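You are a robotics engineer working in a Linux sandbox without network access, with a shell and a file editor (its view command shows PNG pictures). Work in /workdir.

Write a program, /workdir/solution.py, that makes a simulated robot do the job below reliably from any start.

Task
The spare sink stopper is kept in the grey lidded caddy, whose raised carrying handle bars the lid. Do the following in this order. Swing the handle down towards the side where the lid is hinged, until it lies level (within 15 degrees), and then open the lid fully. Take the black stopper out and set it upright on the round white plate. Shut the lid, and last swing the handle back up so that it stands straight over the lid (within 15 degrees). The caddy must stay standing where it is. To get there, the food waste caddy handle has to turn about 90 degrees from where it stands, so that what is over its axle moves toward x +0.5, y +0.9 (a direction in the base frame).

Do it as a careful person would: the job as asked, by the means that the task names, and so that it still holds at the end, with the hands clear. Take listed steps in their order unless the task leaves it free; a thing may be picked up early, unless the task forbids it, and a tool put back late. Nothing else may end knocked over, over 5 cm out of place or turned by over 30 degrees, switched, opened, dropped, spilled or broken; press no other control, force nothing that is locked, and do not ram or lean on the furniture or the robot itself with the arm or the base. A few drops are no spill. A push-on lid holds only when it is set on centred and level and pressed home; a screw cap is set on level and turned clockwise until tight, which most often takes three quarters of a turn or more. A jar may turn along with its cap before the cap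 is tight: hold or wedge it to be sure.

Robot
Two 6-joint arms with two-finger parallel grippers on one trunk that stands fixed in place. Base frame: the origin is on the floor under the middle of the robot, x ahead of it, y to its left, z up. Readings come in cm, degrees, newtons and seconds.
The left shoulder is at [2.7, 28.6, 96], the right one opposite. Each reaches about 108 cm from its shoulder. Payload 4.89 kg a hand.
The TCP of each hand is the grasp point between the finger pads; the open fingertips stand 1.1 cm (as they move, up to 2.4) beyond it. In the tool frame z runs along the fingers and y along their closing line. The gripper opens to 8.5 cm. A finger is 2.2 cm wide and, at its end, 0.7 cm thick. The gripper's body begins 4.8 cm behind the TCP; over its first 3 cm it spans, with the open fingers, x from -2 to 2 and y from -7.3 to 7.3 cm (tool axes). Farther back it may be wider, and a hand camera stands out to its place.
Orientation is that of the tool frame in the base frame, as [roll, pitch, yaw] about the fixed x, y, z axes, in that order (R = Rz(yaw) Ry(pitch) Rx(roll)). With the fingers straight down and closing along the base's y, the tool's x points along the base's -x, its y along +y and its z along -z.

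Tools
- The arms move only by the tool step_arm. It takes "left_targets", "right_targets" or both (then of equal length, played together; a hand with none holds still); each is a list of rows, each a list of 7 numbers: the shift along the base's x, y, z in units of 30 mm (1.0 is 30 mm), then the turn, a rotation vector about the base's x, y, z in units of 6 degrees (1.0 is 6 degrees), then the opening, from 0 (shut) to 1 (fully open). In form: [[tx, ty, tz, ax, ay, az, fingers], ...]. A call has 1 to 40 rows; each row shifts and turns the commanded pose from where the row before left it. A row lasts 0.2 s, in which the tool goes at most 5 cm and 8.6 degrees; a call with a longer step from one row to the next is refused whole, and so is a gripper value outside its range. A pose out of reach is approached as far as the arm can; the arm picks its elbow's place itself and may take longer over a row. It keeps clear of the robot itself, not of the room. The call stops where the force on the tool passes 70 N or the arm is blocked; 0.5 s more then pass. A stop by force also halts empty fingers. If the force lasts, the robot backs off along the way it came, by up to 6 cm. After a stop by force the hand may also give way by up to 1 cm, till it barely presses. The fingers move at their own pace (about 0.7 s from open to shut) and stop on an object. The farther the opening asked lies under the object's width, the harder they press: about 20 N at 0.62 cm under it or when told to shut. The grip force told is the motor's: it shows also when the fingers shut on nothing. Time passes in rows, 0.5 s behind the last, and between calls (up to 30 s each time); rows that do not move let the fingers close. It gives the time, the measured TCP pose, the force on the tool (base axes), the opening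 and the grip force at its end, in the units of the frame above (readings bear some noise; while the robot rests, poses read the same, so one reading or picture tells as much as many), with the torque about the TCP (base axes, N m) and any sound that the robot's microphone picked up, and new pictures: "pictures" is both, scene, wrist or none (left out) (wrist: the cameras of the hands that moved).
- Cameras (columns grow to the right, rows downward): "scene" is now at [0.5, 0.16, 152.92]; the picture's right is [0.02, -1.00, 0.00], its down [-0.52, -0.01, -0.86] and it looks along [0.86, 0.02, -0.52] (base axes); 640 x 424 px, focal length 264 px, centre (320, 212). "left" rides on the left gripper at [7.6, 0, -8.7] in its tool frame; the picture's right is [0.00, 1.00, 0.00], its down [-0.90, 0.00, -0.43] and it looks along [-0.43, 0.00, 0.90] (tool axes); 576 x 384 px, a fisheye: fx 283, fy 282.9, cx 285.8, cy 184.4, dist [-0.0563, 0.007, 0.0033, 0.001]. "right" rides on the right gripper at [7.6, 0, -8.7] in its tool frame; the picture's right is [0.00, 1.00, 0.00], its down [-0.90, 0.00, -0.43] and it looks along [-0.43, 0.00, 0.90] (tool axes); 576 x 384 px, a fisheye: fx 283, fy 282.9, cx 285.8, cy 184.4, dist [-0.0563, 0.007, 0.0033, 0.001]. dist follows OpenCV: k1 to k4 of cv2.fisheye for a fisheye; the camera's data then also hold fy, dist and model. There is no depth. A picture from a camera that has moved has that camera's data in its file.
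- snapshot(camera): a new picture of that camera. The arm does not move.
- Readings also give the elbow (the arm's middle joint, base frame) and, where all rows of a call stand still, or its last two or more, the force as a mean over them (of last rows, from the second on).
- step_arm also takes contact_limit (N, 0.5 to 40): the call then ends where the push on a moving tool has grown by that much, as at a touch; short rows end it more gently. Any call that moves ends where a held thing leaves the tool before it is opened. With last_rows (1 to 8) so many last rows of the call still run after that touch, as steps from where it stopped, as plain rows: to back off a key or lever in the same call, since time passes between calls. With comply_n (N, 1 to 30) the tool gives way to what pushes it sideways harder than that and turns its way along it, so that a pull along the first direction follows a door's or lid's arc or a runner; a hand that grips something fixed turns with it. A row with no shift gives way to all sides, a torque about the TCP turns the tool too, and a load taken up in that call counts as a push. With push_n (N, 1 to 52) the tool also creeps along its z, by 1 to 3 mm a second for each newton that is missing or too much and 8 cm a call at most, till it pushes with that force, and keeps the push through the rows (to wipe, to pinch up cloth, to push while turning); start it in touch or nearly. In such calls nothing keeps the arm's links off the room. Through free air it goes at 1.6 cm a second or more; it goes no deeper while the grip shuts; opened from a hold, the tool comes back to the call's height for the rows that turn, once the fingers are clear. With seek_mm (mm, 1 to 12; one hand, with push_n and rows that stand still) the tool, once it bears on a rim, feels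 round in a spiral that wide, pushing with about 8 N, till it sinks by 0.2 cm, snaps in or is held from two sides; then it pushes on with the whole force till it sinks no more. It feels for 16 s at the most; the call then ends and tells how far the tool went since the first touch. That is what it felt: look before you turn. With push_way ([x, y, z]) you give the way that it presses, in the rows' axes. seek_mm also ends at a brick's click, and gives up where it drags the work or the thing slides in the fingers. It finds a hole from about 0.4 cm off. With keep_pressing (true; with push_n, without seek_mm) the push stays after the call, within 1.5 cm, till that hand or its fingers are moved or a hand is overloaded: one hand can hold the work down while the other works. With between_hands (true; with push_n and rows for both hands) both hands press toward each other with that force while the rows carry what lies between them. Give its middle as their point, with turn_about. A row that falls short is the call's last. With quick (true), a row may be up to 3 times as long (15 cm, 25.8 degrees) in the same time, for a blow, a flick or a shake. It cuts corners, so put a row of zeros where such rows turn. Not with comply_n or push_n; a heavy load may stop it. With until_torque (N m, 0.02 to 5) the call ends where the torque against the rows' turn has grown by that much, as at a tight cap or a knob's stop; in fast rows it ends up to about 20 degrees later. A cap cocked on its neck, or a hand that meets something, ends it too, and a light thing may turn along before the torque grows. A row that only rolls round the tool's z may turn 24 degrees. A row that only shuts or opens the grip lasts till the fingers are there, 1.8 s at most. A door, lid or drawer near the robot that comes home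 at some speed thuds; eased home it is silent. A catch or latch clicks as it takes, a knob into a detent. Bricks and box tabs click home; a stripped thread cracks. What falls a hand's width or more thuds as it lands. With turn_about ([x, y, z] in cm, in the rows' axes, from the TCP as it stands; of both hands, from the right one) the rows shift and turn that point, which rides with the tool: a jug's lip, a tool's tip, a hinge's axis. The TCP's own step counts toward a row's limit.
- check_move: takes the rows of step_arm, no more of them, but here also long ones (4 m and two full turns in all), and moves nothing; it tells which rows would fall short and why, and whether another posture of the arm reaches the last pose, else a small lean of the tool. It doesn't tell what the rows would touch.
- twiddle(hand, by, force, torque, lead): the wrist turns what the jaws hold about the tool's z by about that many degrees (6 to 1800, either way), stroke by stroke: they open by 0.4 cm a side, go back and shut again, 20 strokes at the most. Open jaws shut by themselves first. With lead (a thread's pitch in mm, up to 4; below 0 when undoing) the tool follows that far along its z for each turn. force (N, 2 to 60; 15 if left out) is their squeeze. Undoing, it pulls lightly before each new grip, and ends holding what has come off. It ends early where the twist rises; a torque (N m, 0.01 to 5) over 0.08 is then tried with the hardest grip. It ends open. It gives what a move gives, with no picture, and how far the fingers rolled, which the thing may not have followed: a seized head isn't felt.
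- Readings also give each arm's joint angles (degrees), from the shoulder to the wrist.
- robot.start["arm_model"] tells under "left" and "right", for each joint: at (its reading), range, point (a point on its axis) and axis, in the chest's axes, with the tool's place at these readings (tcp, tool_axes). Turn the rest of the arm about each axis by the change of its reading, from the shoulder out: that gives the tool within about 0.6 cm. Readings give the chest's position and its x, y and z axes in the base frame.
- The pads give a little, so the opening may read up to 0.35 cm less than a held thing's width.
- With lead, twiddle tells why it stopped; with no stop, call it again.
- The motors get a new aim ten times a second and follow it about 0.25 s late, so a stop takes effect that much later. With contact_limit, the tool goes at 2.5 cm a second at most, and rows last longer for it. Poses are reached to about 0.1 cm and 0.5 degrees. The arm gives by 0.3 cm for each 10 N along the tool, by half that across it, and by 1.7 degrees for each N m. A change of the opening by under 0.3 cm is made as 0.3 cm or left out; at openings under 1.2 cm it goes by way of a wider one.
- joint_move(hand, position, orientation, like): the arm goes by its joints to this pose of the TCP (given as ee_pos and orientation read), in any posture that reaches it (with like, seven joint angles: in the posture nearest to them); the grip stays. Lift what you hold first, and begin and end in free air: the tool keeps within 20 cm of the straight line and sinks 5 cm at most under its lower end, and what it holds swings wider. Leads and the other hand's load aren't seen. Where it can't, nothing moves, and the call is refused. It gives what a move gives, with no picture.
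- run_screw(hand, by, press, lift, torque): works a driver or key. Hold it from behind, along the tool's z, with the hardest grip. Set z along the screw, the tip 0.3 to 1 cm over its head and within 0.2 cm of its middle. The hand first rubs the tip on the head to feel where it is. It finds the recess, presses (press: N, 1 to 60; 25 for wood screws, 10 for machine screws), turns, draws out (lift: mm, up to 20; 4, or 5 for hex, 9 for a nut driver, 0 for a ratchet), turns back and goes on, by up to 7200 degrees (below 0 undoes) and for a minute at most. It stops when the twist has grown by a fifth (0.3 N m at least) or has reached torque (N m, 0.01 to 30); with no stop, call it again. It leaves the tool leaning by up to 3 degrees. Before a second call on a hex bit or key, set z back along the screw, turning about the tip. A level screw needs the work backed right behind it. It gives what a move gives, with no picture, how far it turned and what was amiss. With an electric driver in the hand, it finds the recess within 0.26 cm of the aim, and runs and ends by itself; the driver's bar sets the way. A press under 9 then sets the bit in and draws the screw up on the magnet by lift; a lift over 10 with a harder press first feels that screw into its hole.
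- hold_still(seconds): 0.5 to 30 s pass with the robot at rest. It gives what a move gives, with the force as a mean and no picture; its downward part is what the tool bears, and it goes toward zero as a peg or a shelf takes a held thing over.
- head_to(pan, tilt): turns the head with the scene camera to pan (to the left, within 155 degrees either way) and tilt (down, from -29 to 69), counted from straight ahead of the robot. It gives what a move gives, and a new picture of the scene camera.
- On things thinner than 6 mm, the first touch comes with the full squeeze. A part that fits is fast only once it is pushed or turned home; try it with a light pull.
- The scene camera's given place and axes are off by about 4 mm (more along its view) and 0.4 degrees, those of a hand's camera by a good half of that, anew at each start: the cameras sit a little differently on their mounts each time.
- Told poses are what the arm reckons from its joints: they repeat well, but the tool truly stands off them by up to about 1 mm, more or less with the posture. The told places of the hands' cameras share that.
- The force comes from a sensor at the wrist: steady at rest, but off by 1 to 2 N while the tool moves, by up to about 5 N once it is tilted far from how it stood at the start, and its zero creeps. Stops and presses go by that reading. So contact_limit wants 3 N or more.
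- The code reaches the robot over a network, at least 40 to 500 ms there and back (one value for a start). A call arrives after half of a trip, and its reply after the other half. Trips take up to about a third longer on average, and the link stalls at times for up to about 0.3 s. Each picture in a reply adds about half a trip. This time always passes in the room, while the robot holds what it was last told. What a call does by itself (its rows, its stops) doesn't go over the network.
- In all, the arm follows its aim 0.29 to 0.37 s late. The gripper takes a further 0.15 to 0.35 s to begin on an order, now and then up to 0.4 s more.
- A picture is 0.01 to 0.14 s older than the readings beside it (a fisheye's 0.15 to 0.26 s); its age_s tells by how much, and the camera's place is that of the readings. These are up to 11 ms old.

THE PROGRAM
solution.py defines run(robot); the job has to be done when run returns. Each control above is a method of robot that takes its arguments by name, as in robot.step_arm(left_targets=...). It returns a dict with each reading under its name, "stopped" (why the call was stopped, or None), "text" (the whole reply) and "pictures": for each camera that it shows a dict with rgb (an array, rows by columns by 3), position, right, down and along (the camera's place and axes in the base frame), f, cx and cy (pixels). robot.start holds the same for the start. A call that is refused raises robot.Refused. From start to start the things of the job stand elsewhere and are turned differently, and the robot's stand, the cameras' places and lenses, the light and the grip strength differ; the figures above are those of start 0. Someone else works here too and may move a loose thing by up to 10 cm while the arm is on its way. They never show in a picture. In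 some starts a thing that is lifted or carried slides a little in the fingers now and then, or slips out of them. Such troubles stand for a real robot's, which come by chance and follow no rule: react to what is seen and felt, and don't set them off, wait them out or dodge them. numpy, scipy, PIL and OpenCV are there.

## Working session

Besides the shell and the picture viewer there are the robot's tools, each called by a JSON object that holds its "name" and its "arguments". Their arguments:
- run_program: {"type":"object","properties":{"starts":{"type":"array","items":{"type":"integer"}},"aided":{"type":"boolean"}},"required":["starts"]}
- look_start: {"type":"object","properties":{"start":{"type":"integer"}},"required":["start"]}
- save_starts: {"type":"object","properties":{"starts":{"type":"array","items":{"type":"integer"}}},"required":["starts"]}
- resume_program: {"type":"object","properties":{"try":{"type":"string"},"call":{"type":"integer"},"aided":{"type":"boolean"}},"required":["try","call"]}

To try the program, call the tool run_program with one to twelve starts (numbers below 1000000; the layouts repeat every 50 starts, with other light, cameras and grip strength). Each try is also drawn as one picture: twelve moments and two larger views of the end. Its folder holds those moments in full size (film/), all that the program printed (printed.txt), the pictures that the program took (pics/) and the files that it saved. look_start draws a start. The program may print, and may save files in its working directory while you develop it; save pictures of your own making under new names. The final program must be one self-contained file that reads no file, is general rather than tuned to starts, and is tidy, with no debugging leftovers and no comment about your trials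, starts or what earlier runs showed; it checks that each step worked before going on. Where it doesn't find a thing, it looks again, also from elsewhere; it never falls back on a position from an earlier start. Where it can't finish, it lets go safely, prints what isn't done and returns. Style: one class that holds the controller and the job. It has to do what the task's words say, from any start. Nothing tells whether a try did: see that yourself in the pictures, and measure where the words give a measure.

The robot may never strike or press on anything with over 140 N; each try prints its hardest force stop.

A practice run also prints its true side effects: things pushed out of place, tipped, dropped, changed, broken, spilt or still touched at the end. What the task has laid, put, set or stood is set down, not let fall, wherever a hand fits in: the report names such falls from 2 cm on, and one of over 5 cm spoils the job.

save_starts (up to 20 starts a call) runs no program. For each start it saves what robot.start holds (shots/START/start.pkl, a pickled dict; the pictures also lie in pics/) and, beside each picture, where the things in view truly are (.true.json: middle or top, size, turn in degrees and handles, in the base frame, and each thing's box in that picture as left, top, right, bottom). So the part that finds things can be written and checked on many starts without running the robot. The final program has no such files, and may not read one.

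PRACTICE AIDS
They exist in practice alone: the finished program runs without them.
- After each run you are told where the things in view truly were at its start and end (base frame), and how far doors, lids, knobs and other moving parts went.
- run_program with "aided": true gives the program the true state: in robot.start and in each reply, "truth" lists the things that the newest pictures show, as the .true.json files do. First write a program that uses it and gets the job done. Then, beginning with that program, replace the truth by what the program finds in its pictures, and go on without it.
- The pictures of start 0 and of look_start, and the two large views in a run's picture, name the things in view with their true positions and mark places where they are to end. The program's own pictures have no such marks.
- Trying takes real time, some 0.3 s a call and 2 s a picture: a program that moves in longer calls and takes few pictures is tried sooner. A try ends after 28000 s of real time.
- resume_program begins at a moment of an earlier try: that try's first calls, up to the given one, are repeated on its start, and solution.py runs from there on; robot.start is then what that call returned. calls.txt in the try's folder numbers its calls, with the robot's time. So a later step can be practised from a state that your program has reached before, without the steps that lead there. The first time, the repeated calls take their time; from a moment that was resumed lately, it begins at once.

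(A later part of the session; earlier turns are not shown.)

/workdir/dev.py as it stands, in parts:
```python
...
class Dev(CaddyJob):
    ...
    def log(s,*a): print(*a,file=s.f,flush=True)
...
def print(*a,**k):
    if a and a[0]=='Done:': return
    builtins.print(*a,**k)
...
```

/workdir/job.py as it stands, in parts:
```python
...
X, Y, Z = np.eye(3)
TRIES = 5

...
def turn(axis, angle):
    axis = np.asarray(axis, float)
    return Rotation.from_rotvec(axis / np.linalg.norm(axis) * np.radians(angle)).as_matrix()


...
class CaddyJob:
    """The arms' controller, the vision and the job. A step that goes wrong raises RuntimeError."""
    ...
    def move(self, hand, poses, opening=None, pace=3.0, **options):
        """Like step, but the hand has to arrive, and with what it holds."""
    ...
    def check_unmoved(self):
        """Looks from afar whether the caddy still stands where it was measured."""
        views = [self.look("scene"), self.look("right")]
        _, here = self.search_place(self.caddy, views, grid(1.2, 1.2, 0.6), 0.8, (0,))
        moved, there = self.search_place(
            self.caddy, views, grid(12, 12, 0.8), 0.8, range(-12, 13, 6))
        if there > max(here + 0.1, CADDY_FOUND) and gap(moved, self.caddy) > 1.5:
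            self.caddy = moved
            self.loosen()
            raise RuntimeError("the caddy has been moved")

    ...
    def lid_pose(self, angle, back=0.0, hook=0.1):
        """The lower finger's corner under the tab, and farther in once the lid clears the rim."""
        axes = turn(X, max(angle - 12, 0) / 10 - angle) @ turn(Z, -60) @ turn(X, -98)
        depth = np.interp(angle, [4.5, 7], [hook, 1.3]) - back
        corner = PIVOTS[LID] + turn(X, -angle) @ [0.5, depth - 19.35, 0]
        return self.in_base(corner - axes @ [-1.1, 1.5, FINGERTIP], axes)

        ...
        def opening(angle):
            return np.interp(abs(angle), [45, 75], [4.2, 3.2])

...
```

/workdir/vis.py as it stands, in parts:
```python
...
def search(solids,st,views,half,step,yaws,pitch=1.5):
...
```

```bash
cd /workdir && grep -n "place\|track" runs/015_start9/log.txt | cut -c1-200; echo; grep -n "place\|FAULT\|track" runs/015_start13/log.txt | cut -c1-200; echo; grep -h "  place" runs/015_*/log.txt | awk '{print $NF}' | paste - - | awk '{print $1,$2,$2-$1}' | sort -k3 -n | tail -15
```

```text
1:  place [ 61.2   15.6   91.5  -29.05] 0.31
2:  place [ 61.2   14.9   91.5  -29.05] 0.37
9:  track True [0.91, 0.91, 0.91] [ 61.47  14.72  91.4  -30.27  -0.55   0.08] err [-0.32 -0.51 -0.1 ] true 0.0 -0.0 [62.0, 15.0, 107.5]
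11:  track True [0.89, 0.89, 0.89] [ 61.97  14.96  91.4  -30.3    0.5   -0.41] err [-0.01 -0.06 -0.1 ] true 0.0 -0.0 [62.0, 15.0, 107.5]
13:  track True [0.89, 0.89, 0.89] [ 61.94  14.93  91.4  -30.16   0.     0.03] err [-0.02 -0.1  -0.1 ] true 0.0 -0.0 [62.0, 15.0, 107.5]
15:  place [ 62.54  15.53  91.4  -30.16] 0.45
16:  place [ 62.74  15.73  91.4  -30.16] 0.46
18:  place [ 62.54  15.53  91.4  -30.16] 0.44
19:  place [ 62.74  15.73  91.4  -30.16] 0.46
26:  track True [0.88, 0.88, 0.88] [ 61.88  14.89  91.39 -30.07  93.41  -0.06] err [-0.05 -0.16 -0.11] true -94.0 -0.0 [62.0, 15.0, 107.5]
28:  track True [0.88, 0.88, 0.81] [ 61.82  14.94  91.4  -30.18  93.75  -0.1 ] err [-0.12 -0.14 -0.1 ] true -94.0 -0.0 [62.0, 15.0, 107.5]
30:  place [ 61.22  14.94  91.4  -30.18] 0.18
31:  place [ 63.42  16.54  91.4  -18.18] 0.29
36:  track True [0.64, 0.68, 0.68] [ 62.28  15.1   91.38 -27.04  93.87  -0.85] err [ 0.19  0.23 -0.12] true -94.0 -0.0 [62.0, 15.0, 107.5]
38:  track True [0.87, 0.87, 0.87] [ 61.91  14.93  91.49 -29.53  94.37  -0.34] err [-0.04 -0.11 -0.01] true -94.0 -0.0 [62.0, 15.0, 107.5]
40:  place [ 61.31  15.53  91.49 -29.53] 0.19
41:  place [ 62.71  16.53  91.49 -17.53] 0.28
43:  place [ 61.31  15.53  91.49 -29.53] 0.18
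44:  place [ 62.71  16.53  91.49 -17.53] 0.28
49:  track True [0.7, 0.69, 0.69] [ 61.88  14.94  91.48 -29.83  94.41 108.82] err [-0.07 -0.11 -0.02] true -94.0 108.0 [62.0, 15.0, 107.5]
53:  stopper True namespace(place=array([62.48, 15.04, 92.28]), fin=np.int64(90))
57:  stopper True namespace(place=array([62.28, 15.24, 92.28]), fin=np.int64(90))
61:  stopper True namespace(place=array([62.18, 15.14, 92.28]), fin=np.int64(90))
77:  stopper True namespace(place=array([ 65.8 , -13.7 ,  92.28]), fin=np.int64(114))
81:  track True [0.72, 0.72, 0.72] [ 61.93  14.86  91.46 -30.13  94.41 109.06] err [ 0.01 -0.15 -0.04] true -94.0 108.0 [62.0, 15.0, 107.5]
83:  place [ 62.53  14.86  91.46 -30.13] 0.42
84:  place [ 62.73  15.66  91.46 -30.13] 0.41
86:  place [ 62.53  15.46  91.46 -30.13] 0.36
87:  place [ 62.73  15.66  91.46 -30.13] 0.36
92:  track True [0.87, 0.87, 0.87] [ 61.83  14.97  91.47 -30.15  93.96   0.15] err [-0.13 -0.12 -0.03] true -94.0 -0.0 [62.0, 15.0, 107.5]
94:  track True [0.82, 0.82, 0.82] [ 61.85  14.98  91.48 -30.16  93.24   0.13] err [-0.12 -0.1  -0.02] true -94.0 -0.0 [62.0, 15.0, 107.5]
96:  place [ 63.05  15.58  91.48 -30.16] 0.29
97:  place [ 61.85  15.78  91.48 -24.16] 0.39
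99:  place [ 62.45  15.58  91.48 -30.16] 0.3
100:  place [ 61.85  14.98  91.48 -24.16] 0.33
106:  track True [0.86, 0.86, 0.86] [ 61.89  14.89  91.48 -30.08   0.12   0.12] err [-0.04 -0.15 -0.02] true 0.1 -0.0 [62.0, 15.0, 107.5]

1:  place [ 56.4    9.6   91.5  -29.05] 0.54
2:  place [ 57.1    9.6   91.5  -29.05] 0.54
6:  track True [0.95, 0.95, 0.95] [ 57.07   9.91  91.44 -30.09  -0.4    0.15] err [ 0.11 -0.05 -0.06] true 0.0 -0.0 [57.0, 10.0, 107.5]
8:  track True [0.89, 0.89, 0.89] [ 56.84   9.92  91.45 -30.04   0.18  -0.04] err [-0.1  -0.15 -0.05] true 0.0 -0.0 [57.0, 10.0, 107.5]
10:  track True [0.9, 0.9, 0.9] [ 56.82   9.92  91.46 -30.     0.07  -0.  ] err [-0.11 -0.16 -0.04] true 0.0 -0.0 [57.0, 10.0, 107.5]
12:  place [ 57.42   9.92  91.46 -30.  ] 0.58
13:  place [ 56.82   9.92  91.46 -30.  ] 0.57
15:  place [ 56.82   9.92  91.46 -30.  ] 0.52
16:  place [ 56.82   9.92  91.46 -30.  ] 0.52
23:  track True [0.85, 0.86, 0.86] [ 56.74   9.89  91.45 -29.93  93.49  -0.19] err [-0.17 -0.22 -0.05] true -94.0 -0.0 [57.0, 10.0, 107.5]
25:  track True [0.81, 0.81, 0.81] [ 56.81   9.89  91.4  -29.99  94.33   0.63] err [-0.11 -0.2  -0.1 ] true -94.0 -0.0 [57.0, 10.0, 107.5]
27:FAULT late
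29:  place [ 57.61  10.69  91.4  -29.99] 0.25
30:  place [ 57.21  10.29  91.4  -29.99] 0.31
31:  place [ 57.61  10.69  91.4  -29.99] 0.23
32:  place [ 57.21  10.29  91.4  -29.99] 0.3
34:  place [ 57.61  10.69  91.4  -29.99] 0.25
35:  place [ 57.21  10.29  91.4  -29.99] 0.3
40:  track True [0.74, 0.74, 0.74] [ 58.15  11.81  91.38 -27.02  94.51 108.82] err [-0.09 -0.15 -0.12] true -94.0 108.0 [58.3, 11.9, 107.5]
44:  stopper True namespace(place=array([58.65, 12.01, 92.18]), fin=np.int64(93))
48:  stopper True namespace(place=array([58.65, 12.01, 92.18]), fin=np.int64(93))
52:  stopper True namespace(place=array([58.55, 12.11, 92.18]), fin=np.int64(93))
68:  stopper True namespace(place=array([ 63.6 , -22.8 ,  92.18]), fin=np.int64(114))
72:  track True [0.76, 0.76, 0.76] [ 58.51  11.76  91.38 -26.74  93.35 107.61] err [ 0.25 -0.01 -0.12] true -94.0 108.0 [58.3, 11.9, 107.5]
74:  place [ 58.51  12.36  91.38 -26.74] 0.57
75:  place [ 58.51  11.76  91.38 -26.74] 0.54
77:  place [ 58.51  12.36  91.38 -26.74] 0.48
78:  place [ 58.51  11.76  91.38 -26.74] 0.47
83:  track True [0.83, 0.83, 0.77] [ 58.05  11.76  91.4  -27.29  93.63   0.33] err [-0.15 -0.25 -0.1 ] true -94.0 -0.0 [58.3, 11.9, 107.5]
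85:  track True [0.86, 0.86, 0.86] [ 58.1   11.77  91.44 -27.27  93.16   0.41] err [-0.11 -0.21 -0.06] true -94.0 -0.0 [58.3, 11.9, 107.5]
87:  place [ 58.1   11.77  91.44 -27.27] 0.42
88:  place [ 58.1   11.77  91.44 -27.27] 0.42
90:  place [ 58.1   11.77  91.44 -27.27] 0.35
91:  place [ 58.1   11.77  91.44 -21.27] 0.36
97:  track True [0.86, 0.86, 0.86] [ 58.06  11.7   91.44 -26.93  -0.17   0.12] err [-0.07 -0.15 -0.06] true 0.3 -0.0 [58.2, 11.8, 107.5]

0.43 0.45 0.02
0.44 0.46 0.02
0.3 0.33 0.03
0.36 0.39 0.03
0.4 0.43 0.03
0.48 0.51 0.03
0.5 0.54 0.04
0.25 0.3 0.05
0.25 0.31 0.06
0.31 0.37 0.06
0.23 0.3 0.07
0.19 0.28 0.09
0.18 0.28 0.1
0.29 0.39 0.1
0.18 0.29 0.11
```

```bash
cd /workdir && grep -A4 "FAULT caddy" runs/*/log.txt | grep "place\|FAULT" | cut -c1-150; python - <<'E'
import glob,re
R=[]
for f in sorted(glob.glob('runs/01[2-5]*/log.txt')):
    t=open(f).read()
    if 'FAULT caddy' in t or 'FAULT late' in t: continue
    L=t.split('\n'); seen=False; P=[]
    for l in L:
        if 'track' in l: seen=True
        if seen and l.startswith('  place'):
            m=re.search(r'\[(.*)\] (\S+)',l); P.append(([float(x) for x in m[1].split()],float(m[2])))
    for a,b in zip(P[::2],P[1::2]):
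        R.append((round(b[1]-a[1],2),a[1],b[1],round(((a[0][0]-b[0][0])**2+(a[0][1]-b[0][1])**2)**.5,1),f))
R.sort(); print(len(R))
for r in R[-15:]: print(r)
print(min(r[1] for r in R))
E
```

```text
runs/011_start6/log.txt:FAULT caddy
runs/011_start6/log.txt-  place [ 52.79  17.89  91.65 -30.1 ] 0.15
runs/011_start6/log.txt-  place [ 57.79  15.89  91.65 -30.1 ] 0.5
runs/012_start19/log.txt:FAULT caddy_lid
runs/012_start19/log.txt-  place [ 55.34   8.04  91.16 -29.37] 0.13
runs/012_start19/log.txt-  place [ 57.34  10.04  91.16 -29.37] 0.36
188
(0.02, 0.24, 0.26, 2.4, 'runs/014_start12/log.txt')
(0.02, 0.26, 0.28, 0.8, 'runs/014_start28/log.txt')
(0.02, 0.26, 0.28, 2.1, 'runs/013_start14/log.txt')
(0.02, 0.31, 0.33, 0.2, 'runs/013_start22/log.txt')
(0.02, 0.43, 0.45, 0.6, 'runs/015_start52/log.txt')
(0.02, 0.44, 0.46, 0.3, 'runs/015_start9/log.txt')
(0.03, 0.3, 0.33, 0.8, 'runs/015_start9/log.txt')
(0.03, 0.48, 0.51, 0.3, 'runs/015_start52/log.txt')
(0.03, 0.53, 0.56, 0.4, 'runs/013_start15/log.txt')
(0.03, 0.54, 0.57, 0.3, 'runs/012_start15/log.txt')
(0.04, 0.5, 0.54, 0.3, 'runs/015_start52/log.txt')
(0.09, 0.19, 0.28, 1.7, 'runs/015_start9/log.txt')
(0.1, 0.18, 0.28, 1.7, 'runs/015_start9/log.txt')
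(0.1, 0.29, 0.39, 1.2, 'runs/015_start9/log.txt')
(0.11, 0.18, 0.29, 2.7, 'runs/015_start9/log.txt')
0.18
```

```bash
cd /workdir && sed -i 's/if there > max(here + 0.1, CADDY_FOUND)/if there > max(here + 0.16, CADDY_FOUND)/' job.py && cat > solution.py <<'E'
def show(r,tag):
    t=r.get('truth') or []
    if isinstance(t,dict): t=t.get('things',t)
    s=[x for x in t if x['name']=='sink stopper']
    print(tag,r['t'],r['right_ee_pos'],r['right_grip_width'],r['right_finger_force'],r['right_contact_force'],r.get('stopped'),[(x['centre'],x.get('yaw'),x.get('tilt'),x.get('size')) for x in s])
def run(robot):
    show(robot.start,'start')
    for i in range(8):
        r=robot.step_arm(right_targets=[[0,0,0.5,0,0,0,0]],pictures='wrist')
        show(r,i)
E
```

```text
(no output)
```

{"name": "resume_program", "arguments": {"try": "015_start57", "call": 43, "aided": true}}

```text
start 57: the program ran to its end; ended at 101 s after 8 calls; force stops 0; side effects: none; picture: runs/016_start57/film.png
truly, at the start (base frame, cm): food waste caddy handle middle [57.0, 10.0, 116.9], turned to 0.0 degrees (shut -94.0, open 94.0); food waste caddy lid middle [57.0, 9.9, 111.0], turned to -0.0 degrees (shut 0.0, open 108.0); side plate middle [44.9, -27.7, 92.5], turned -158.0 degrees
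truly, at the end (base frame, cm): food waste caddy handle middle [61.7, 18.1, 106.8], turned to -94.0 degrees (shut -94.0, open 94.0); food waste caddy lid middle [63.5, 21.3, 119.4], turned to 108.0 degrees (shut 0.0, open 108.0); sink stopper middle [57.4, 10.2, 92.8], turned -71.0 degrees; side plate middle [44.9, -27.7, 92.5], turned -158.0 degrees; food waste caddy middle [57.0, 10.0, 100.9], turned -30.0 degrees; kettle switch middle [77.8, -14.4, 95.3], turned to 0.0 degrees (shut 0.0, open 14.0); spray bottle trigger middle [96.2, 16.9, 114.0], turned to -0.0 degrees (shut 0.0, open 20.0); spray bottle middle [97.5, 13.5, 105.0], turned -70.0 degrees; kettle lid middle [88.8, -14.8, 113.0], turned to -0.0 degrees (shut 0.0, open 82.0); washing up bowl middle [86.5, 38.5, 99.0], turned -90.0 degrees; kettle middle [87.3, -17.2, 102.9], turned -120.0 degrees; kettle base middle [88.9, -14.5, 92.6], turned -120.0 degrees; mug middle [96.5, 1.5, 96.2], turned 180.0 degrees
truly, parts that move: food waste caddy handle turns from -94 (shut) to 94 (open) degrees: 0 at the start, -94 to 0 on the way, -94 at the end; food waste caddy lid turns from 0 (shut) to 108 (open) degrees: -0 at the start, -0 to 108 on the way, 108 at the end; spray bottle trigger turns from 0 (shut) to 20 (open) degrees: -0 at the start, -0 to -0 on the way, -0 at the end; kettle lid turns from 0 (shut) to 82 (open) degrees: -0 at the start, -0 to -0 on the way, -0 at the end; kettle switch turns from 0 (shut) to 14 (open) degrees: 0 at the start, 0 to 0 on the way, 0 at the end
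start 93.7 [57.25, 10.38, 95.29] 0.39 36.5 [1.9, 0.6, 2.3] None []
0 94.6 [57.16, 10.48, 96.66] 0.39 37.1 [0.3, 0.1, -0.8] None [([57.2, 10.0, 94.2], -70.0, 0, [9.2, 9.2, 1.9])]
1 95.6 [57.16, 10.44, 98.25] 0.0 25.1 [1.1, -0.2, -0.5] None [([57.4, 10.2, 92.8], -71.0, 0, [9.2, 9.2, 1.9])]
2 96.0 [57.16, 10.44, 98.28] 0.0 32.2 [1.2, -0.5, -0.8] stopped in row 1 (right hand): the held thing left the tool; the commanded pose is now the measured one [([57.4, 10.2, 92.8], -71.0, 0, [9.2, 9.2, 1.9])]
3 97.0 [57.15, 10.43, 99.75] 0.0 32.1 [1.0, 0.0, -0.2] None [([57.4, 10.2, 92.8], -71.0, 0, [9.2, 9.2, 1.9])]
4 97.9 [57.15, 10.42, 101.23] 0.0 32.2 [0.3, 0.2, -0.1] None [([57.4, 10.2, 92.8], -71.0, 0, [9.2, 9.2, 1.9])]
5 98.8 [57.15, 10.44, 102.74] 0.0 31.7 [1.6, -0.3, 0.1] None [([57.4, 10.2, 92.8], -71.0, 0, [9.2, 9.2, 1.9])]
6 99.8 [57.13, 10.4, 104.21] 0.0 32.4 [0.1, -0.6, -0.5] None [([57.4, 10.2, 92.8], -71.0, 0, [9.2, 9.2, 1.9])]
7 100.7 [57.16, 10.42, 105.74] 0.0 31.7 [0.2, 0.0, -0.3] None [([57.4, 10.2, 92.8], -71.0, 0, [9.2, 9.2, 1.9])]
```

```bash
cd /workdir && sed -i 's/^TRIES = 5/TRIES = 8/' job.py && cp job.py job_v5.py && cat job.py dev.py > solution.py && python -c "import solution"
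```

```text
(no output)
```

{"name": "run_program", "arguments": {"starts": [32,33,34,35,36,37,38,39,51,53,56,59], "aided": true}}

```text
start 32: the program ran to its end; ended at 180 s after 85 calls; force stops 0; side effects: none; picture: runs/017_start32/film.png
truly, at the start (base frame, cm): food waste caddy handle middle [67.0, 10.0, 116.9], turned to 0.0 degrees (shut -94.0, open 94.0); food waste caddy lid middle [67.0, 9.9, 111.0], turned to -0.0 degrees (shut 0.0, open 108.0); side plate middle [52.3, -16.2, 92.5], turned -2.0 degrees
truly, at the end (base frame, cm): food waste caddy handle middle [67.0, 9.9, 116.9], turned to -0.1 degrees (shut -94.0, open 94.0); food waste caddy lid middle [66.9, 9.8, 111.0], turned to -0.0 degrees (shut 0.0, open 108.0); sink stopper middle [51.6, -15.9, 93.1], turned -65.0 degrees; side plate middle [52.3, -16.2, 92.5], turned -2.0 degrees; food waste caddy middle [66.9, 9.9, 100.9], turned -30.0 degrees
truly, parts that move: food waste caddy handle turns from -94 (shut) to 94 (open) degrees: 0 at the start, -94 to 0 on the way, -0.1 at the end; food waste caddy lid turns from 0 (shut) to 108 (open) degrees: -0 at the start, -0 to 108 on the way, -0 at the end; kettle lid turns from 0 (shut) to 82 (open) degrees: -0 at the start, -0 to -0 on the way, -0 at the end; spray bottle trigger turns from 0 (shut) to 20 (open) degrees: -0 at the start, -0 to -0 on the way, -0 at the end; kettle switch turns from 0 (shut) to 14 (open) degrees: 0 at the start, 0 to 0 on the way, 0 at the end; right base cupboard door turns from 0 (shut) to 108 (open) degrees: 0 at the start, 0 to 0 on the way, 0 at the end

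start 33: the program ran to its end; ended at 174 s after 83 calls; force stops 0; side effects: none; picture: runs/017_start33/film.png
truly, at the start (base frame, cm): food waste caddy handle middle [57.0, 10.0, 116.9], turned to 0.0 degrees (shut -94.0, open 94.0); food waste caddy lid middle [56.9, 9.9, 111.0], turned to -0.0 degrees (shut 0.0, open 108.0); side plate middle [42.3, -33.2, 92.5], turned 116.0 degrees
truly, at the end (base frame, cm): food waste caddy handle middle [57.0, 10.0, 116.9], turned to -0.3 degrees (shut -94.0, open 94.0); food waste caddy lid middle [56.9, 9.9, 111.0], turned to -0.0 degrees (shut 0.0, open 108.0); sink stopper middle [41.9, -33.1, 93.1], turned -65.0 degrees; side plate middle [42.3, -33.2, 92.5], turned 116.0 degrees; food waste caddy middle [57.0, 10.0, 100.9], turned -30.0 degrees
truly, parts that move: food waste caddy handle turns from -94 (shut) to 94 (open) degrees: 0 at the start, -94 to 0 on the way, -0.3 at the end; food waste caddy lid turns from 0 (shut) to 108 (open) degrees: -0 at the start, -0 to 108 on the way, -0 at the end; spray bottle trigger turns from 0 (shut) to 20 (open) degrees: -0 at the start, -0 to -0 on the way, -0 at the end; kettle lid turns from 0 (shut) to 82 (open) degrees: -0 at the start, -0 to -0 on the way, -0 at the end; kettle switch turns from 0 (shut) to 14 (open) degrees: 0 at the start, 0 to 0 on the way, 0 at the end

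start 34: the program ran to its end; ended at 180 s after 85 calls; force stops 0; side effects: none; picture: runs/017_start34/film.png
truly, at the start (base frame, cm): food waste caddy handle middle [67.0, 10.0, 116.9], turned to 0.0 degrees (shut -94.0, open 94.0); food waste caddy lid middle [66.9, 9.9, 111.0], turned to -0.0 degrees (shut 0.0, open 108.0); side plate middle [56.4, -37.9, 92.5], turned 85.0 degrees
truly, at the end (base frame, cm): food waste caddy handle middle [67.0, 9.9, 116.9], turned to 0.1 degrees (shut -94.0, open 94.0); food waste caddy lid middle [66.9, 9.8, 111.0], turned to -0.0 degrees (shut 0.0, open 108.0); sink stopper middle [56.1, -38.2, 93.1], turned -65.0 degrees; side plate middle [56.4, -37.9, 92.5], turned 85.0 degrees; food waste caddy middle [67.0, 9.9, 100.9], turned -30.0 degrees
truly, parts that move: food waste caddy handle turns from -94 (shut) to 94 (open) degrees: 0 at the start, -94 to 0.1 on the way, 0.1 at the end; food waste caddy lid turns from 0 (shut) to 108 (open) degrees: -0 at the start, -0 to 108 on the way, -0 at the end; kettle lid turns from 0 (shut) to 82 (open) degrees: -0 at the start, -0 to -0 on the way, -0 at the end; spray bottle trigger turns from 0 (shut) to 20 (open) degrees: -0 at the start, -0 to -0 on the way, -0 at the end; kettle switch turns from 0 (shut) to 14 (open) degrees: 0 at the start, 0 to 0 on the way, 0 at the end

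start 35: the program ran to its end; ended at 190 s after 83 calls; force stops 0; side effects: none; picture: runs/017_start35/film.png
truly, at the start (base frame, cm): food waste caddy handle middle [62.0, 15.0, 116.9], turned to 0.0 degrees (shut -94.0, open 94.0); food waste caddy lid middle [62.0, 14.9, 111.0], turned to -0.0 degrees (shut 0.0, open 108.0); side plate middle [51.1, -12.2, 92.5], turned 82.0 degrees
truly, at the end (base frame, cm): food waste caddy handle middle [62.0, 14.9, 116.9], turned to 0.2 degrees (shut -94.0, open 94.0); food waste caddy lid middle [61.9, 14.9, 111.0], turned to -0.0 degrees (shut 0.0, open 108.0); sink stopper middle [51.2, -11.9, 93.1], turned -66.0 degrees; side plate middle [51.1, -12.2, 92.5], turned 82.0 degrees; food waste caddy middle [62.0, 14.9, 100.9], turned -30.0 degrees
truly, parts that move: food waste caddy handle turns from -94 (shut) to 94 (open) degrees: 0 at the start, -94 to 0.2 on the way, 0.2 at the end; food waste caddy lid turns from 0 (shut) to 108 (open) degrees: -0 at the start, -0 to 108 on the way, -0 at the end; spray bottle trigger turns from 0 (shut) to 20 (open) degrees: -0 at the start, -0 to -0 on the way, -0 at the end; kettle lid turns from 0 (shut) to 82 (open) degrees: -0 at the start, -0 to -0 on the way, -0 at the end; kettle switch turns from 0 (shut) to 14 (open) degrees: 0 at the start, 0 to 0 on the way, 0 at the end; right base cupboard door turns from 0 (shut) to 108 (open) degrees: 0 at the start, 0 to 0 on the way, 0 at the end

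start 36: the program ran to its end; ended at 175 s after 83 calls; force stops 0; side effects: none; picture: runs/017_start36/film.png
truly, at the start (base frame, cm): food waste caddy handle middle [62.0, 10.0, 116.9], turned to 0.0 degrees (shut -94.0, open 94.0); food waste caddy lid middle [62.0, 9.9, 111.0], turned to -0.0 degrees (shut 0.0, open 108.0); side plate middle [50.9, -18.8, 92.5], turned 159.0 degrees
truly, at the end (base frame, cm): food waste caddy handle middle [62.0, 10.0, 116.9], turned to -0.1 degrees (shut -94.0, open 94.0); food waste caddy lid middle [61.9, 9.9, 111.0], turned to -0.0 degrees (shut 0.0, open 108.0); sink stopper middle [51.0, -18.5, 93.1], turned -65.0 degrees; side plate middle [50.9, -18.8, 92.5], turned 159.0 degrees; food waste caddy middle [62.0, 10.0, 100.9], turned -30.0 degrees
truly, parts that move: food waste caddy handle turns from -94 (shut) to 94 (open) degrees: 0 at the start, -94 to 0 on the way, -0.1 at the end; food waste caddy lid turns from 0 (shut) to 108 (open) degrees: -0 at the start, -0 to 108 on the way, -0 at the end; spray bottle trigger turns from 0 (shut) to 20 (open) degrees: -0 at the start, -0 to -0 on the way, -0 at the end; kettle lid turns from 0 (shut) to 82 (open) degrees: -0 at the start, -0 to -0 on the way, -0 at the end; kettle switch turns from 0 (shut) to 14 (open) degrees: 0 at the start, 0 to 0 on the way, 0 at the end

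start 37: the program ran to its end; ended at 209 s after 83 calls; force stops 0; side effects: none; picture: runs/017_start37/film.png
truly, at the start (base frame, cm): food waste caddy handle middle [62.0, 15.0, 116.9], turned to 0.0 degrees (shut -94.0, open 94.0); food waste caddy lid middle [62.0, 14.9, 111.0], turned to -0.0 degrees (shut 0.0, open 108.0); side plate middle [56.2, -16.7, 92.5], turned -173.0 degrees
truly, at the end (base frame, cm): food waste caddy handle middle [61.9, 14.9, 116.9], turned to -0.2 degrees (shut -94.0, open 94.0); food waste caddy lid middle [61.9, 14.8, 111.0], turned to -0.0 degrees (shut 0.0, open 108.0); sink stopper middle [56.3, -16.3, 93.1], turned -65.0 degrees; side plate middle [56.2, -16.7, 92.5], turned -173.0 degrees; food waste caddy middle [61.9, 14.9, 100.9], turned -29.0 degrees
truly, parts that move: food waste caddy handle turns from -94 (shut) to 94 (open) degrees: 0 at the start, -94 to 0 on the way, -0.2 at the end; food waste caddy lid turns from 0 (shut) to 108 (open) degrees: -0 at the start, -0 to 108 on the way, -0 at the end; spray bottle trigger turns from 0 (shut) to 20 (open) degrees: -0 at the start, -0 to -0 on the way, -0 at the end; kettle lid turns from 0 (shut) to 82 (open) degrees: -0 at the start, -0 to -0 on the way, -0 at the end; kettle switch turns from 0 (shut) to 14 (open) degrees: 0 at the start, 0 to 0 on the way, 0 at the end
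#65 ['heard: thud']

start 38: the program ran to its end; ended at 176 s after 83 calls; force stops 0; side effects: none; picture: runs/017_start38/film.png
truly, at the start (base frame, cm): food waste caddy handle middle [67.0, 10.0, 116.9], turned to 0.0 degrees (shut -94.0, open 94.0); food waste caddy lid middle [67.0, 9.9, 111.0], turned to -0.0 degrees (shut 0.0, open 108.0); side plate middle [53.6, -36.6, 92.5], turned -136.0 degrees
truly, at the end (base frame, cm): food waste caddy handle middle [67.0, 10.1, 116.9], turned to -1.2 degrees (shut -94.0, open 94.0); food waste caddy lid middle [66.9, 9.8, 111.0], turned to -0.0 degrees (shut 0.0, open 108.0); sink stopper middle [53.1, -36.4, 93.1], turned -65.0 degrees; side plate middle [53.6, -36.6, 92.5], turned -136.0 degrees; food waste caddy middle [66.9, 9.9, 100.9], turned -30.0 degrees
truly, parts that move: food waste caddy handle turns from -94 (shut) to 94 (open) degrees: 0 at the start, -94 to 0 on the way, -1.2 at the end; food waste caddy lid turns from 0 (shut) to 108 (open) degrees: -0 at the start, -0 to 108 on the way, -0 at the end; spray bottle trigger turns from 0 (shut) to 20 (open) degrees: -0 at the start, -0 to -0 on the way, -0 at the end; kettle lid turns from 0 (shut) to 82 (open) degrees: -0 at the start, -0 to -0 on the way, -0 at the end; kettle switch turns from 0 (shut) to 14 (open) degrees: 0 at the start, 0 to 0 on the way, 0 at the end

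start 39: the program ran to its end; ended at 178 s after 83 calls; force stops 0; side effects: none; picture: runs/017_start39/film.png
truly, at the start (base frame, cm): food waste caddy handle middle [57.0, 5.0, 116.9], turned to 0.0 degrees (shut -94.0, open 94.0); food waste caddy lid middle [57.0, 4.9, 111.0], turned to -0.0 degrees (shut 0.0, open 108.0); side plate middle [46.6, -28.9, 92.5], turned 93.0 degrees
truly, at the end (base frame, cm): food waste caddy handle middle [57.0, 5.0, 116.9], turned to -0.1 degrees (shut -94.0, open 94.0); food waste caddy lid middle [56.9, 4.9, 111.0], turned to -0.0 degrees (shut 0.0, open 108.0); sink stopper middle [46.3, -28.6, 93.1], turned -65.0 degrees; side plate middle [46.6, -28.9, 92.5], turned 93.0 degrees; food waste caddy middle [56.9, 4.9, 100.9], turned -30.0 degrees
truly, parts that move: food waste caddy handle turns from -94 (shut) to 94 (open) degrees: 0 at the start, -94 to 0 on the way, -0.1 at the end; food waste caddy lid turns from 0 (shut) to 108 (open) degrees: -0 at the start, -0 to 108 on the way, -0 at the end; spray bottle trigger turns from 0 (shut) to 20 (open) degrees: -0 at the start, -0 to -0 on the way, -0 at the end; kettle lid turns from 0 (shut) to 82 (open) degrees: -0 at the start, -0 to -0 on the way, -0 at the end; kettle switch turns from 0 (shut) to 14 (open) degrees: 0 at the start, 0 to 0 on the way, 0 at the end
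#66 ['heard: thud']

start 51: the program ran to its end; ended at 178 s after 85 calls; force stops 0; side effects: none; picture: runs/017_start51/film.png
truly, at the start (base frame, cm): food waste caddy handle middle [62.0, 10.0, 116.9], turned to 0.0 degrees (shut -94.0, open 94.0); food waste caddy lid middle [62.0, 9.9, 111.0], turned to -0.0 degrees (shut 0.0, open 108.0); side plate middle [58.4, -18.1, 92.5], turned 162.0 degrees
truly, at the end (base frame, cm): food waste caddy handle middle [62.0, 10.1, 116.9], turned to -1.0 degrees (shut -94.0, open 94.0); food waste caddy lid middle [61.9, 9.9, 111.0], turned to -0.0 degrees (shut 0.0, open 108.0); sink stopper middle [58.4, -17.5, 93.1], turned -65.0 degrees; side plate middle [58.4, -18.1, 92.5], turned 162.0 degrees; food waste caddy middle [61.9, 10.0, 100.9], turned -30.0 degrees
truly, parts that move: food waste caddy handle turns from -94 (shut) to 94 (open) degrees: 0 at the start, -94 to 0 on the way, -1 at the end; food waste caddy lid turns from 0 (shut) to 108 (open) degrees: -0 at the start, -0 to 108 on the way, -0 at the end; spray bottle trigger turns from 0 (shut) to 20 (open) degrees: -0 at the start, -0 to -0 on the way, -0 at the end; kettle lid turns from 0 (shut) to 82 (open) degrees: -0 at the start, -0 to -0 on the way, -0 at the end; kettle switch turns from 0 (shut) to 14 (open) degrees: 0 at the start, 0 to 0 on the way, 0 at the end

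start 53: the program ran to its end; ended at 178 s after 83 calls; force stops 0; side effects: none; picture: runs/017_start53/film.png
truly, at the start (base frame, cm): food waste caddy handle middle [67.0, 5.0, 116.9], turned to 0.0 degrees (shut -94.0, open 94.0); food waste caddy lid middle [67.0, 4.9, 111.0], turned to -0.0 degrees (shut 0.0, open 108.0); side plate middle [50.7, -38.4, 92.5], turned -164.0 degrees
truly, at the end (base frame, cm): food waste caddy handle middle [67.0, 5.0, 116.9], turned to -0.7 degrees (shut -94.0, open 94.0); food waste caddy lid middle [66.9, 4.8, 111.0], turned to -0.0 degrees (shut 0.0, open 108.0); sink stopper middle [50.6, -38.5, 93.1], turned -65.0 degrees; side plate middle [50.7, -38.4, 92.5], turned -164.0 degrees; food waste caddy middle [67.0, 4.9, 100.9], turned -30.0 degrees
truly, parts that move: food waste caddy handle turns from -94 (shut) to 94 (open) degrees: 0 at the start, -94 to 0 on the way, -0.7 at the end; food waste caddy lid turns from 0 (shut) to 108 (open) degrees: -0 at the start, -0 to 108 on the way, -0 at the end; spray bottle trigger turns from 0 (shut) to 20 (open) degrees: -0 at the start, -0 to -0 on the way, -0 at the end; kettle lid turns from 0 (shut) to 82 (open) degrees: -0 at the start, -0 to -0 on the way, -0 at the end; kettle switch turns from 0 (shut) to 14 (open) degrees: 0 at the start, 0 to 0 on the way, 0 at the end

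start 56: the program ran to its end; ended at 212 s after 83 calls; force stops 0; side effects: none; picture: runs/017_start56/film.png
truly, at the start (base frame, cm): food waste caddy handle middle [57.0, 15.0, 116.9], turned to 0.0 degrees (shut -94.0, open 94.0); food waste caddy lid middle [57.0, 14.9, 111.0], turned to -0.0 degrees (shut 0.0, open 108.0); side plate middle [39.9, -30.8, 92.5], turned -88.0 degrees
truly, at the end (base frame, cm): food waste caddy handle middle [57.0, 14.9, 116.9], turned to 0.6 degrees (shut -94.0, open 94.0); food waste caddy lid middle [57.0, 14.9, 111.0], turned to -0.0 degrees (shut 0.0, open 108.0); sink stopper middle [40.3, -30.4, 93.1], turned -65.0 degrees; side plate middle [39.9, -30.8, 92.5], turned -88.0 degrees; food waste caddy middle [57.0, 15.0, 100.9], turned -30.0 degrees
truly, parts that move: food waste caddy handle turns from -94 (shut) to 94 (open) degrees: 0 at the start, -94 to 0.6 on the way, 0.6 at the end; food waste caddy lid turns from 0 (shut) to 108 (open) degrees: -0 at the start, -0 to 108 on the way, -0 at the end; spray bottle trigger turns from 0 (shut) to 20 (open) degrees: -0 at the start, -0 to -0 on the way, -0 at the end; kettle lid turns from 0 (shut) to 82 (open) degrees: -0 at the start, -0 to -0 on the way, -0 at the end; kettle switch turns from 0 (shut) to 14 (open) degrees: 0 at the start, 0 to 0 on the way, 0 at the end

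start 59: the program ran to its end; ended at 192 s after 83 calls; force stops 0; side effects: none; picture: runs/017_start59/film.png
truly, at the start (base frame, cm): food waste caddy handle middle [62.0, 15.0, 116.9], turned to 0.0 degrees (shut -94.0, open 94.0); food waste caddy lid middle [62.0, 14.9, 111.0], turned to -0.0 degrees (shut 0.0, open 108.0); side plate middle [65.0, -13.9, 92.5], turned -111.0 degrees
truly, at the end (base frame, cm): food waste caddy handle middle [62.1, 15.1, 116.9], turned to -1.2 degrees (shut -94.0, open 94.0); food waste caddy lid middle [61.9, 14.8, 111.0], turned to -0.0 degrees (shut 0.0, open 108.0); sink stopper middle [65.0, -13.7, 93.1], turned -65.0 degrees; side plate middle [65.0, -13.9, 92.5], turned -111.0 degrees; food waste caddy middle [61.9, 14.9, 100.9], turned -30.0 degrees
truly, parts that move: food waste caddy handle turns from -94 (shut) to 94 (open) degrees: 0 at the start, -94 to 0 on the way, -1.2 at the end; food waste caddy lid turns from 0 (shut) to 108 (open) degrees: -0 at the start, -0 to 108 on the way, -0 at the end; spray bottle trigger turns from 0 (shut) to 20 (open) degrees: -0 at the start, -0 to -0 on the way, -0 at the end; kettle lid turns from 0 (shut) to 82 (open) degrees: -0 at the start, -0 to -0 on the way, -0 at the end; kettle switch turns from 0 (shut) to 14 (open) degrees: 0 at the start, 0 to 0 on the way, 0 at the end
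```

```bash
cd /workdir && cat > t21.py <<'E'
import glob,re
for f in sorted(glob.glob('runs/01[4-9]*/log.txt')):
    L=open(f).read().split('\n')
    for i,l in enumerate(L):
        if 'track True' in l and 'true -94.0 108.0' in l:
            rest=L[i+1:i+14]
            j=[k for k,x in enumerate(rest) if ' left n=40' in x]
            if j and not any('right n' in x or 'track' in x for x in rest[:j[0]]):
                a=rest[j[0]+1]; b=rest[j[0]+2]
                est=re.search(r'\] \[(.*?)\] err',l)[1].split()
                print(f[5:-8].ljust(12),re.search(r'err (\[.*?\])',l)[1].ljust(22),est[3:],re.search(r'n=\d+',a)[0],re.search(r'F=\[.*?\]',a)[0],'THUD' if 'thud' in a+b+rest[j[0]] else '', [('thud' in x) for x in (rest[j[0]],a,b)] if 'thud' in a+b+rest[j[0]] else '')
E
python t21.py
```

```text
014_start1   [-0.04  0.14 -0.21]    ['-29.75', '93.9', '108.76'] n=7 F=[1.7, 0.7, 0.1]  
014_start10  [0.14 0.12 0.08]       ['-29.86', '94.28', '108.5'] n=7 F=[0.3, 2.8, -1.3]  
014_start17  [-0.16 -0.04 -0.06]    ['-29.67', '93.99', '108.56'] n=7 F=[-0.7, 0.6, 1.1]  
014_start22  [ 0.13 -0.06 -0.15]    ['-32.49', '94.29', '108.73'] n=7 F=[-0.1, 1.2, 0.1]  
014_start25  [ 0.06  0.13 -0.15]    ['-29.41', '93.6', '108.32'] n=7 F=[-1.1, 0.4, 1.7]  
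014_start28  [ 0.11  0.09 -0.31]    ['-29.91', '94.22', '108.81'] n=7 F=[0.9, 2.6, -0.1]  
014_start3   [0.08 0.12 0.04]       ['-30.06', '94.25', '108.58'] n=7 F=[-1.5, -2.4, -0.1]  
014_start6   [0.16 0.19 0.07]       ['-29.63', '93.64', '108.15'] n=7 F=[1.1, 1.4, 0.0]  
015_start12  [-0.03  0.07 -0.06]    ['-25.94', '94.08', '108.34'] n=7 F=[0.1, 1.5, 1.9]  
015_start13  [ 0.25 -0.01 -0.12]    ['-26.74', '93.35', '107.61'] n=7 F=[1.9, -1.1, 2.0]  
015_start20  [ 0.13  0.12 -0.02]    ['-29.82', '94.17', '108.64'] n=7 F=[-2.2, -1.5, -0.3]  
015_start21  [ 0.04 -0.07 -0.12]    ['-29.69', '94.42', '108.78'] n=7 F=[1.1, -2.3, -1.1]  
015_start50  [ 0.05 -0.1   0.2 ]    ['-29.71', '94.01', '108.89'] n=7 F=[1.3, 0.3, -0.9]  
015_start52  [ 0.11  0.12 -0.2 ]    ['-29.84', '94.24', '108.73'] n=7 F=[-3.4, 0.9, -1.2]  
015_start54  [ 0.12 -0.1  -0.01]    ['-29.99', '94.34', '108.81'] n=7 F=[-4.1, 2.1, 0.9]  
015_start55  [-0.05 -0.09 -0.16]    ['-30.03', '94.28', '108.49'] n=7 F=[-2.0, -2.1, -2.5]  
015_start57  [0.13 0.07 0.14]       ['-29.65', '94.03', '108.58'] n=7 F=[-2.1, 2.5, -0.5]  
015_start58  [ 0.21 -0.25 -0.06]    ['-30.27', '94.19', '108.74'] n=7 F=[-3.1, -1.6, 3.3]  
015_start9   [ 0.01 -0.15 -0.04]    ['-30.13', '94.41', '109.06'] n=7 F=[-0.4, -1.5, -1.7]  
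017_start32  [ 0.11 -0.18 -0.15]    ['-29.89', '94.3', '108.9'] n=7 F=[-2.8, -2.5, -0.5]  
017_start33  [ 0.39  0.01 -0.11]    ['-29.69', '93.54', '108.17'] n=7 F=[-2.4, 2.2, -2.3]  
017_start34  [-0.04  0.01 -0.23]    ['-29.67', '94.37', '108.94'] n=7 F=[-1.3, 0.1, 4.1]  
017_start35  [-0.07  0.02 -0.11]    ['-29.7', '94.43', '108.93'] n=7 F=[1.2, 2.2, -2.7]  
017_start36  [ 0.23  0.16 -0.13]    ['-29.58', '93.92', '108.43'] n=7 F=[1.7, -2.4, -0.1]  
017_start37  [ 0.22 -0.09 -0.25]    ['-29.97', '94.16', '108.65'] n=7 F=[4.7, 4.0, 4.0] THUD [True, False, False]
017_start38  [ 0.16  0.15 -0.05]    ['-29.78', '93.93', '108.45'] n=7 F=[0.5, -0.3, 5.7]  
017_start39  [-0.04 -0.01  0.16]    ['-29.96', '94.31', '108.78'] n=7 F=[1.0, -0.5, 1.7] THUD [False, True, False]
017_start51  [-0.18  0.15  0.19]    ['-29.97', '94.23', '108.59'] n=7 F=[2.0, -5.1, 1.7]  
017_start53  [-0.1   0.17 -0.04]    ['-29.54', '94.5', '108.92'] n=7 F=[2.0, 0.3, 1.0]  
017_start56  [-0.05  0.    0.15]    ['-29.74', '94.43', '109.'] n=7 F=[-2.1, 2.5, -2.8]  
017_start59  [ 0.09  0.1  -0.15]    ['-29.95', '94.31', '108.73'] n=7 F=[-0.8, 0.8, -0.9]  
```

```bash
cd /workdir && for s in 37 39; do grep -n -B8 -A3 "thud" runs/017_start$s/log.txt | cut -c1-200; done
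```

```text
67-#57 t=143.0 left n=5 p=[43.04, 24.3, 130.66] F=[2.5, 0.5, 1.8] w=8.51/0.2 q=[2, -30, 0, 101, 104, 83, -12]  
68-  track True [0.76, 0.76, 0.76] [ 62.15  14.82  91.25 -29.97  94.16 108.65] err [ 0.22 -0.09 -0.25] true -94.0 108.0 [62.0, 15.0, 107.5]
69-#59 t=151.6 left n=25 p=[70.57, 30.75, 135.13] F=[2.3, 2.2, 3.4] w=3.0/0.0 q=[-20, 0, 0, 87, 128, 39, 149]  
70-  place [ 62.15  14.82  91.25 -29.97] 0.59
71-  place [ 62.15  14.82  91.25 -29.97] 0.59
72-#62 t=156.8 left n=2 p=[69.64, 29.51, 129.41] F=[3.2, 2.5, 4.1] w=3.0/0.0 q=[-18, 0, 0, 97, 138, 40, 151]  
73-  place [ 62.15  14.82  91.25 -29.97] 0.5
74-  place [ 62.15  14.82  91.25 -29.97] 0.5
75:#65 t=167.5 left n=40 p=[55.51, 4.93, 112.3] F=[5.2, 3.4, 3.8] w=3.0/0.5 q=[38, 21, 0, 118, 218, 127, 98]  ['heard: thud']
76-#66 t=169.9 left n=7 p=[55.49, 4.91, 110.96] F=[4.7, 4.0, 4.0] w=3.0/0.1 q=[38, 24, 0, 118, 224, 128, 94]  
77-#67 t=172.2 left n=6 p=[53.07, 0.66, 115.85] F=[5.0, 4.0, 3.9] w=3.0/0.1 q=[45, 21, 0, 112, 214, 135, 94]  
78-#68 t=176.4 left n=15 p=[57.69, 12.4, 125.86] F=[0.9, -0.3, 0.0] w=8.48/0.0 q=[18, 12, 0, 60, 77, 94, 39]  
68-  track True [0.77, 0.77, 0.77] [ 56.96   5.02  91.66 -29.96  94.31 108.78] err [-0.04 -0.01  0.16] true -94.0 108.0 [57.0, 5.0, 107.5]
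69-#59 t=130.6 left n=25 p=[65.38, 20.96, 135.64] F=[0.0, -1.2, 1.6] w=3.04/0.1 q=[-9, -5, 0, 93, 136, 46, 160]  
70-  place [ 57.56   6.22  91.66 -29.96] 0.55
71-  place [ 57.76   5.82  91.66 -29.96] 0.55
72-#62 t=134.5 left n=3 p=[64.4, 19.65, 129.75] F=[0.6, -1.3, 2.2] w=3.04/0.0 q=[-7, -5, 0, 102, 147, 48, 162]  
73-  place [ 57.56   6.22  91.66 -29.96] 0.44
74-  place [ 57.76   5.82  91.66 -29.96] 0.45
75-#65 t=143.9 left n=40 p=[50.35, -4.79, 112.72] F=[1.0, -0.6, 1.1] w=3.04/0.2 q=[51, 26, 0, 108, 211, 140, 101]  
76:#66 t=146.1 left n=7 p=[50.3, -4.88, 111.46] F=[1.0, -0.5, 1.7] w=3.04/0.1 q=[52, 29, 0, 108, 216, 141, 97]  ['heard: thud']
77-#67 t=148.0 left n=6 p=[47.88, -9.08, 116.18] F=[1.7, -0.9, 1.0] w=3.04/0.0 q=[56, 28, 0, 101, 207, 146, 97]  
78-#68 t=151.8 left n=15 p=[52.44, 2.55, 126.41] F=[-1.1, -0.6, -0.8] w=8.47/0.1 q=[29, 15, 0, 56, 75, 94, 50]  
79-  track True [0.83, 0.83, 0.73] [ 56.9    5.11  91.67 -29.9   93.53   0.11] err [-0.14  0.05  0.17] true -94.0 -0.0 [57.0, 5.0, 107.5]
```

```bash
cd /workdir && cat > h_lid.py <<'E'

def run(robot):
    j=CaddyJob(robot); j.opening['left']=3.0
    j.caddy[:6]=EST
    arc = np.r_[np.arange(-2, 8, 0.5), np.arange(8, 104, 4), np.arange(104, 108, 1)][::-1]
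    arc=arc[arc<105.5]
    j.move('left',[j.lid_pose(a,hook=HOOK) for a in arc[arc>=8]],pace=1.6)
    out=[]
    for a in arc[arc<8][1::2]:
        j.move('left',[j.lid_pose(a,hook=HOOK)],pace=1.6,pictures='wrist')
        r=j.reading; t=r['truth']
        if isinstance(t,dict): t=t.get('things',t)
        l=[x for x in t if x['name'].endswith('caddy lid')]
        out.append((float(a),l[0]['now'] if l else None,'thud' in r['text']))
    print(out)
E
(cat job.py; echo "EST=[62.15,14.82,91.25,-29.97,94.16,108.65]; HOOK=-0.05"; cat h_lid.py) > solution.py
```

```text
(no output)
```

{"name": "resume_program", "arguments": {"try": "017_start37", "call": 64, "aided": true}}

```text
start 37: the program ran to its end; ended at 179 s after 11 calls; force stops 0; side effects: none; picture: runs/018_start37/film.png
truly, at the start (base frame, cm): food waste caddy handle middle [62.0, 15.0, 116.9], turned to 0.0 degrees (shut -94.0, open 94.0); food waste caddy lid middle [62.0, 14.9, 111.0], turned to -0.0 degrees (shut 0.0, open 108.0); side plate middle [56.2, -16.7, 92.5], turned -173.0 degrees
truly, at the end (base frame, cm): food waste caddy handle middle [66.7, 23.1, 106.8], turned to -94.0 degrees (shut -94.0, open 94.0); food waste caddy lid middle [61.9, 14.9, 111.0], turned to -0.0 degrees (shut 0.0, open 108.0); sink stopper middle [56.3, -16.3, 93.1], turned -65.0 degrees; side plate middle [56.2, -16.7, 92.5], turned -173.0 degrees; food waste caddy middle [62.0, 15.0, 100.9], turned -30.0 degrees; kettle switch middle [82.8, -9.4, 95.3], turned to 0.0 degrees (shut 0.0, open 14.0); kettle lid middle [93.8, -9.8, 113.0], turned to -0.0 degrees (shut 0.0, open 82.0); kettle middle [92.3, -12.2, 102.9], turned -120.0 degrees
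truly, parts that move: food waste caddy handle turns from -94 (shut) to 94 (open) degrees: 0 at the start, -94 to 0 on the way, -94 at the end; food waste caddy lid turns from 0 (shut) to 108 (open) degrees: -0 at the start, -0 to 108 on the way, -0 at the end; spray bottle trigger turns from 0 (shut) to 20 (open) degrees: -0 at the start, -0 to -0 on the way, -0 at the end; kettle lid turns from 0 (shut) to 82 (open) degrees: -0 at the start, -0 to -0 on the way, -0 at the end; kettle switch turns from 0 (shut) to 14 (open) degrees: 0 at the start, 0 to 0 on the way, 0 at the end
[(7.0, 7.1, False), (6.0, 5.7, False), (5.0, 4.5, False), (4.0, 3.2, False), (3.0, 2.1, False), (2.0, 1.2, False), (1.0, 0.1, False), (0.0, -0.0, False), (-1.0, -0.0, False), (-2.0, -0.0, False)]
```

```bash
cd /workdir && cat > h_lid.py <<'E'

def run(robot):
    j=CaddyJob(robot); j.opening['left']=3.0
    j.caddy[:6]=EST
    out=[]
    def lid():
        r=j.reading; t=r['truth']
        if isinstance(t,dict): t=t.get('things',t)
        l=[x for x in t if x['name'].endswith('caddy lid')]
        return l[0]['now'] if l else None
    j.move('left',[j.lid_pose(a) for a in np.arange(104,15,-4)],pace=1.6)
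    for hook,fine,dy,dz in CASES:
        j.caddy[:6]=EST; j.caddy[:3]+=turn(Z,-30)@[0,dy,dz]
        arc = np.r_[np.arange(-2.5, 8, fine), 8,12,16][::-1]
        heard=[]
        for part in (arc[arc>3.4],arc[arc<=3.4]):
            j.move('left',[j.lid_pose(a,hook=hook) for a in part],pace=1.6,pictures='wrist')
            heard.append((lid(),'thud' in j.reading['text']))
        j.caddy[:6]=TRUE
        j.move('left',[j.lid_pose(-2.5,1)],pace=1.6)
        heard.append('thud' in j.reading['text'])
        j.move('left',[j.lid_pose(a) for a in np.r_[np.arange(-2.5,8,0.5),8,12,16]],pace=1.6,pictures='wrist')
        print(hook,fine,dy,dz,heard,lid())
E
(cat job.py; echo "EST=[62.0,15.0,91.5,-30,94.16,108.65]; TRUE=[62,15,91.5,-30,94,0]; CASES=[(h,0.5,0,0) for h in (-0.5,-0.35,-0.2,-0.05,0.1,0.25,0.4,0.55)]+[(h,0.25,0,0) for h in (-0.35,-0.2,-0.05,0.1,0.25,0.4)]"; cat h_lid.py) > solution.py
```

```text
(no output)
```

{"name": "resume_program", "arguments": {"try": "017_start37", "call": 64, "aided": true}}

```text
start 37: the program ran to its end; ended at 396 s after 57 calls; force stops 0; side effects: scraps bin lid is still touched; picture: runs/019_start37/film.png
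truly, at the start (base frame, cm): food waste caddy handle middle [62.0, 15.0, 116.9], turned to 0.0 degrees (shut -94.0, open 94.0); food waste caddy lid middle [62.0, 14.9, 111.0], turned to -0.0 degrees (shut 0.0, open 108.0); side plate middle [56.2, -16.7, 92.5], turned -173.0 degrees
truly, at the end (base frame, cm): food waste caddy handle middle [68.5, 21.1, 106.8], turned to -94.0 degrees (shut -94.0, open 94.0); food waste caddy lid middle [63.0, 14.1, 113.8], turned to 16.8 degrees (shut 0.0, open 108.0); sink stopper middle [56.3, -16.3, 93.1], turned -65.0 degrees; side plate middle [56.2, -16.7, 92.5], turned -173.0 degrees; food waste caddy middle [62.7, 13.7, 100.9], turned -38.0 degrees; kettle switch middle [82.8, -9.4, 95.3], turned to 0.0 degrees (shut 0.0, open 14.0); kettle lid middle [93.8, -9.8, 113.0], turned to -0.0 degrees (shut 0.0, open 82.0); kettle middle [92.3, -12.2, 102.9], turned -120.0 degrees
truly, parts that move: food waste caddy handle turns from -94 (shut) to 94 (open) degrees: 0 at the start, -94 to 0 on the way, -94 at the end; food waste caddy lid turns from 0 (shut) to 108 (open) degrees: -0 at the start, -0 to 108 on the way, 16.8 at the end; spray bottle trigger turns from 0 (shut) to 20 (open) degrees: -0 at the start, -0 to -0 on the way, -0 at the end; kettle switch turns from 0 (shut) to 14 (open) degrees: 0 at the start, 0 to 0 on the way, 0 at the end; kettle lid turns from 0 (shut) to 82 (open) degrees: -0 at the start, -0 to -0 on the way, -0 at the end
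-0.5 0.5 0 0 [(-0.0, True), (-0.0, False), False] 16.9
-0.35 0.5 0 0 [(3.3, False), (-0.0, False), False] 17.2
-0.2 0.5 0 0 [(3.3, False), (-0.0, False), False] 16.7
-0.05 0.5 0 0 [(3.5, False), (-0.0, False), False] 16.9
0.1 0.5 0 0 [(3.6, False), (-0.0, False), False] 16.8
0.25 0.5 0 0 [(3.8, False), (-0.0, False), False] 16.9
0.4 0.5 0 0 [(3.9, False), (-0.0, True), False] 16.9
0.55 0.5 0 0 [(4.0, False), (1.3, False), True] 2.2
-0.35 0.25 0 0 [(4.6, False), (3.5, False), False] 16.5
-0.2 0.25 0 0 [(4.3, False), (1.7, False), False] 17.2
-0.05 0.25 0 0 [(4.1, False), (1.7, False), False] 16.9
0.1 0.25 0 0 [(4.0, False), (1.8, False), False] 17.1
0.25 0.25 0 0 [(4.2, False), (1.9, False), False] 17.0
0.4 0.25 0 0 [(4.3, False), (2.0, False), False] 16.8
```

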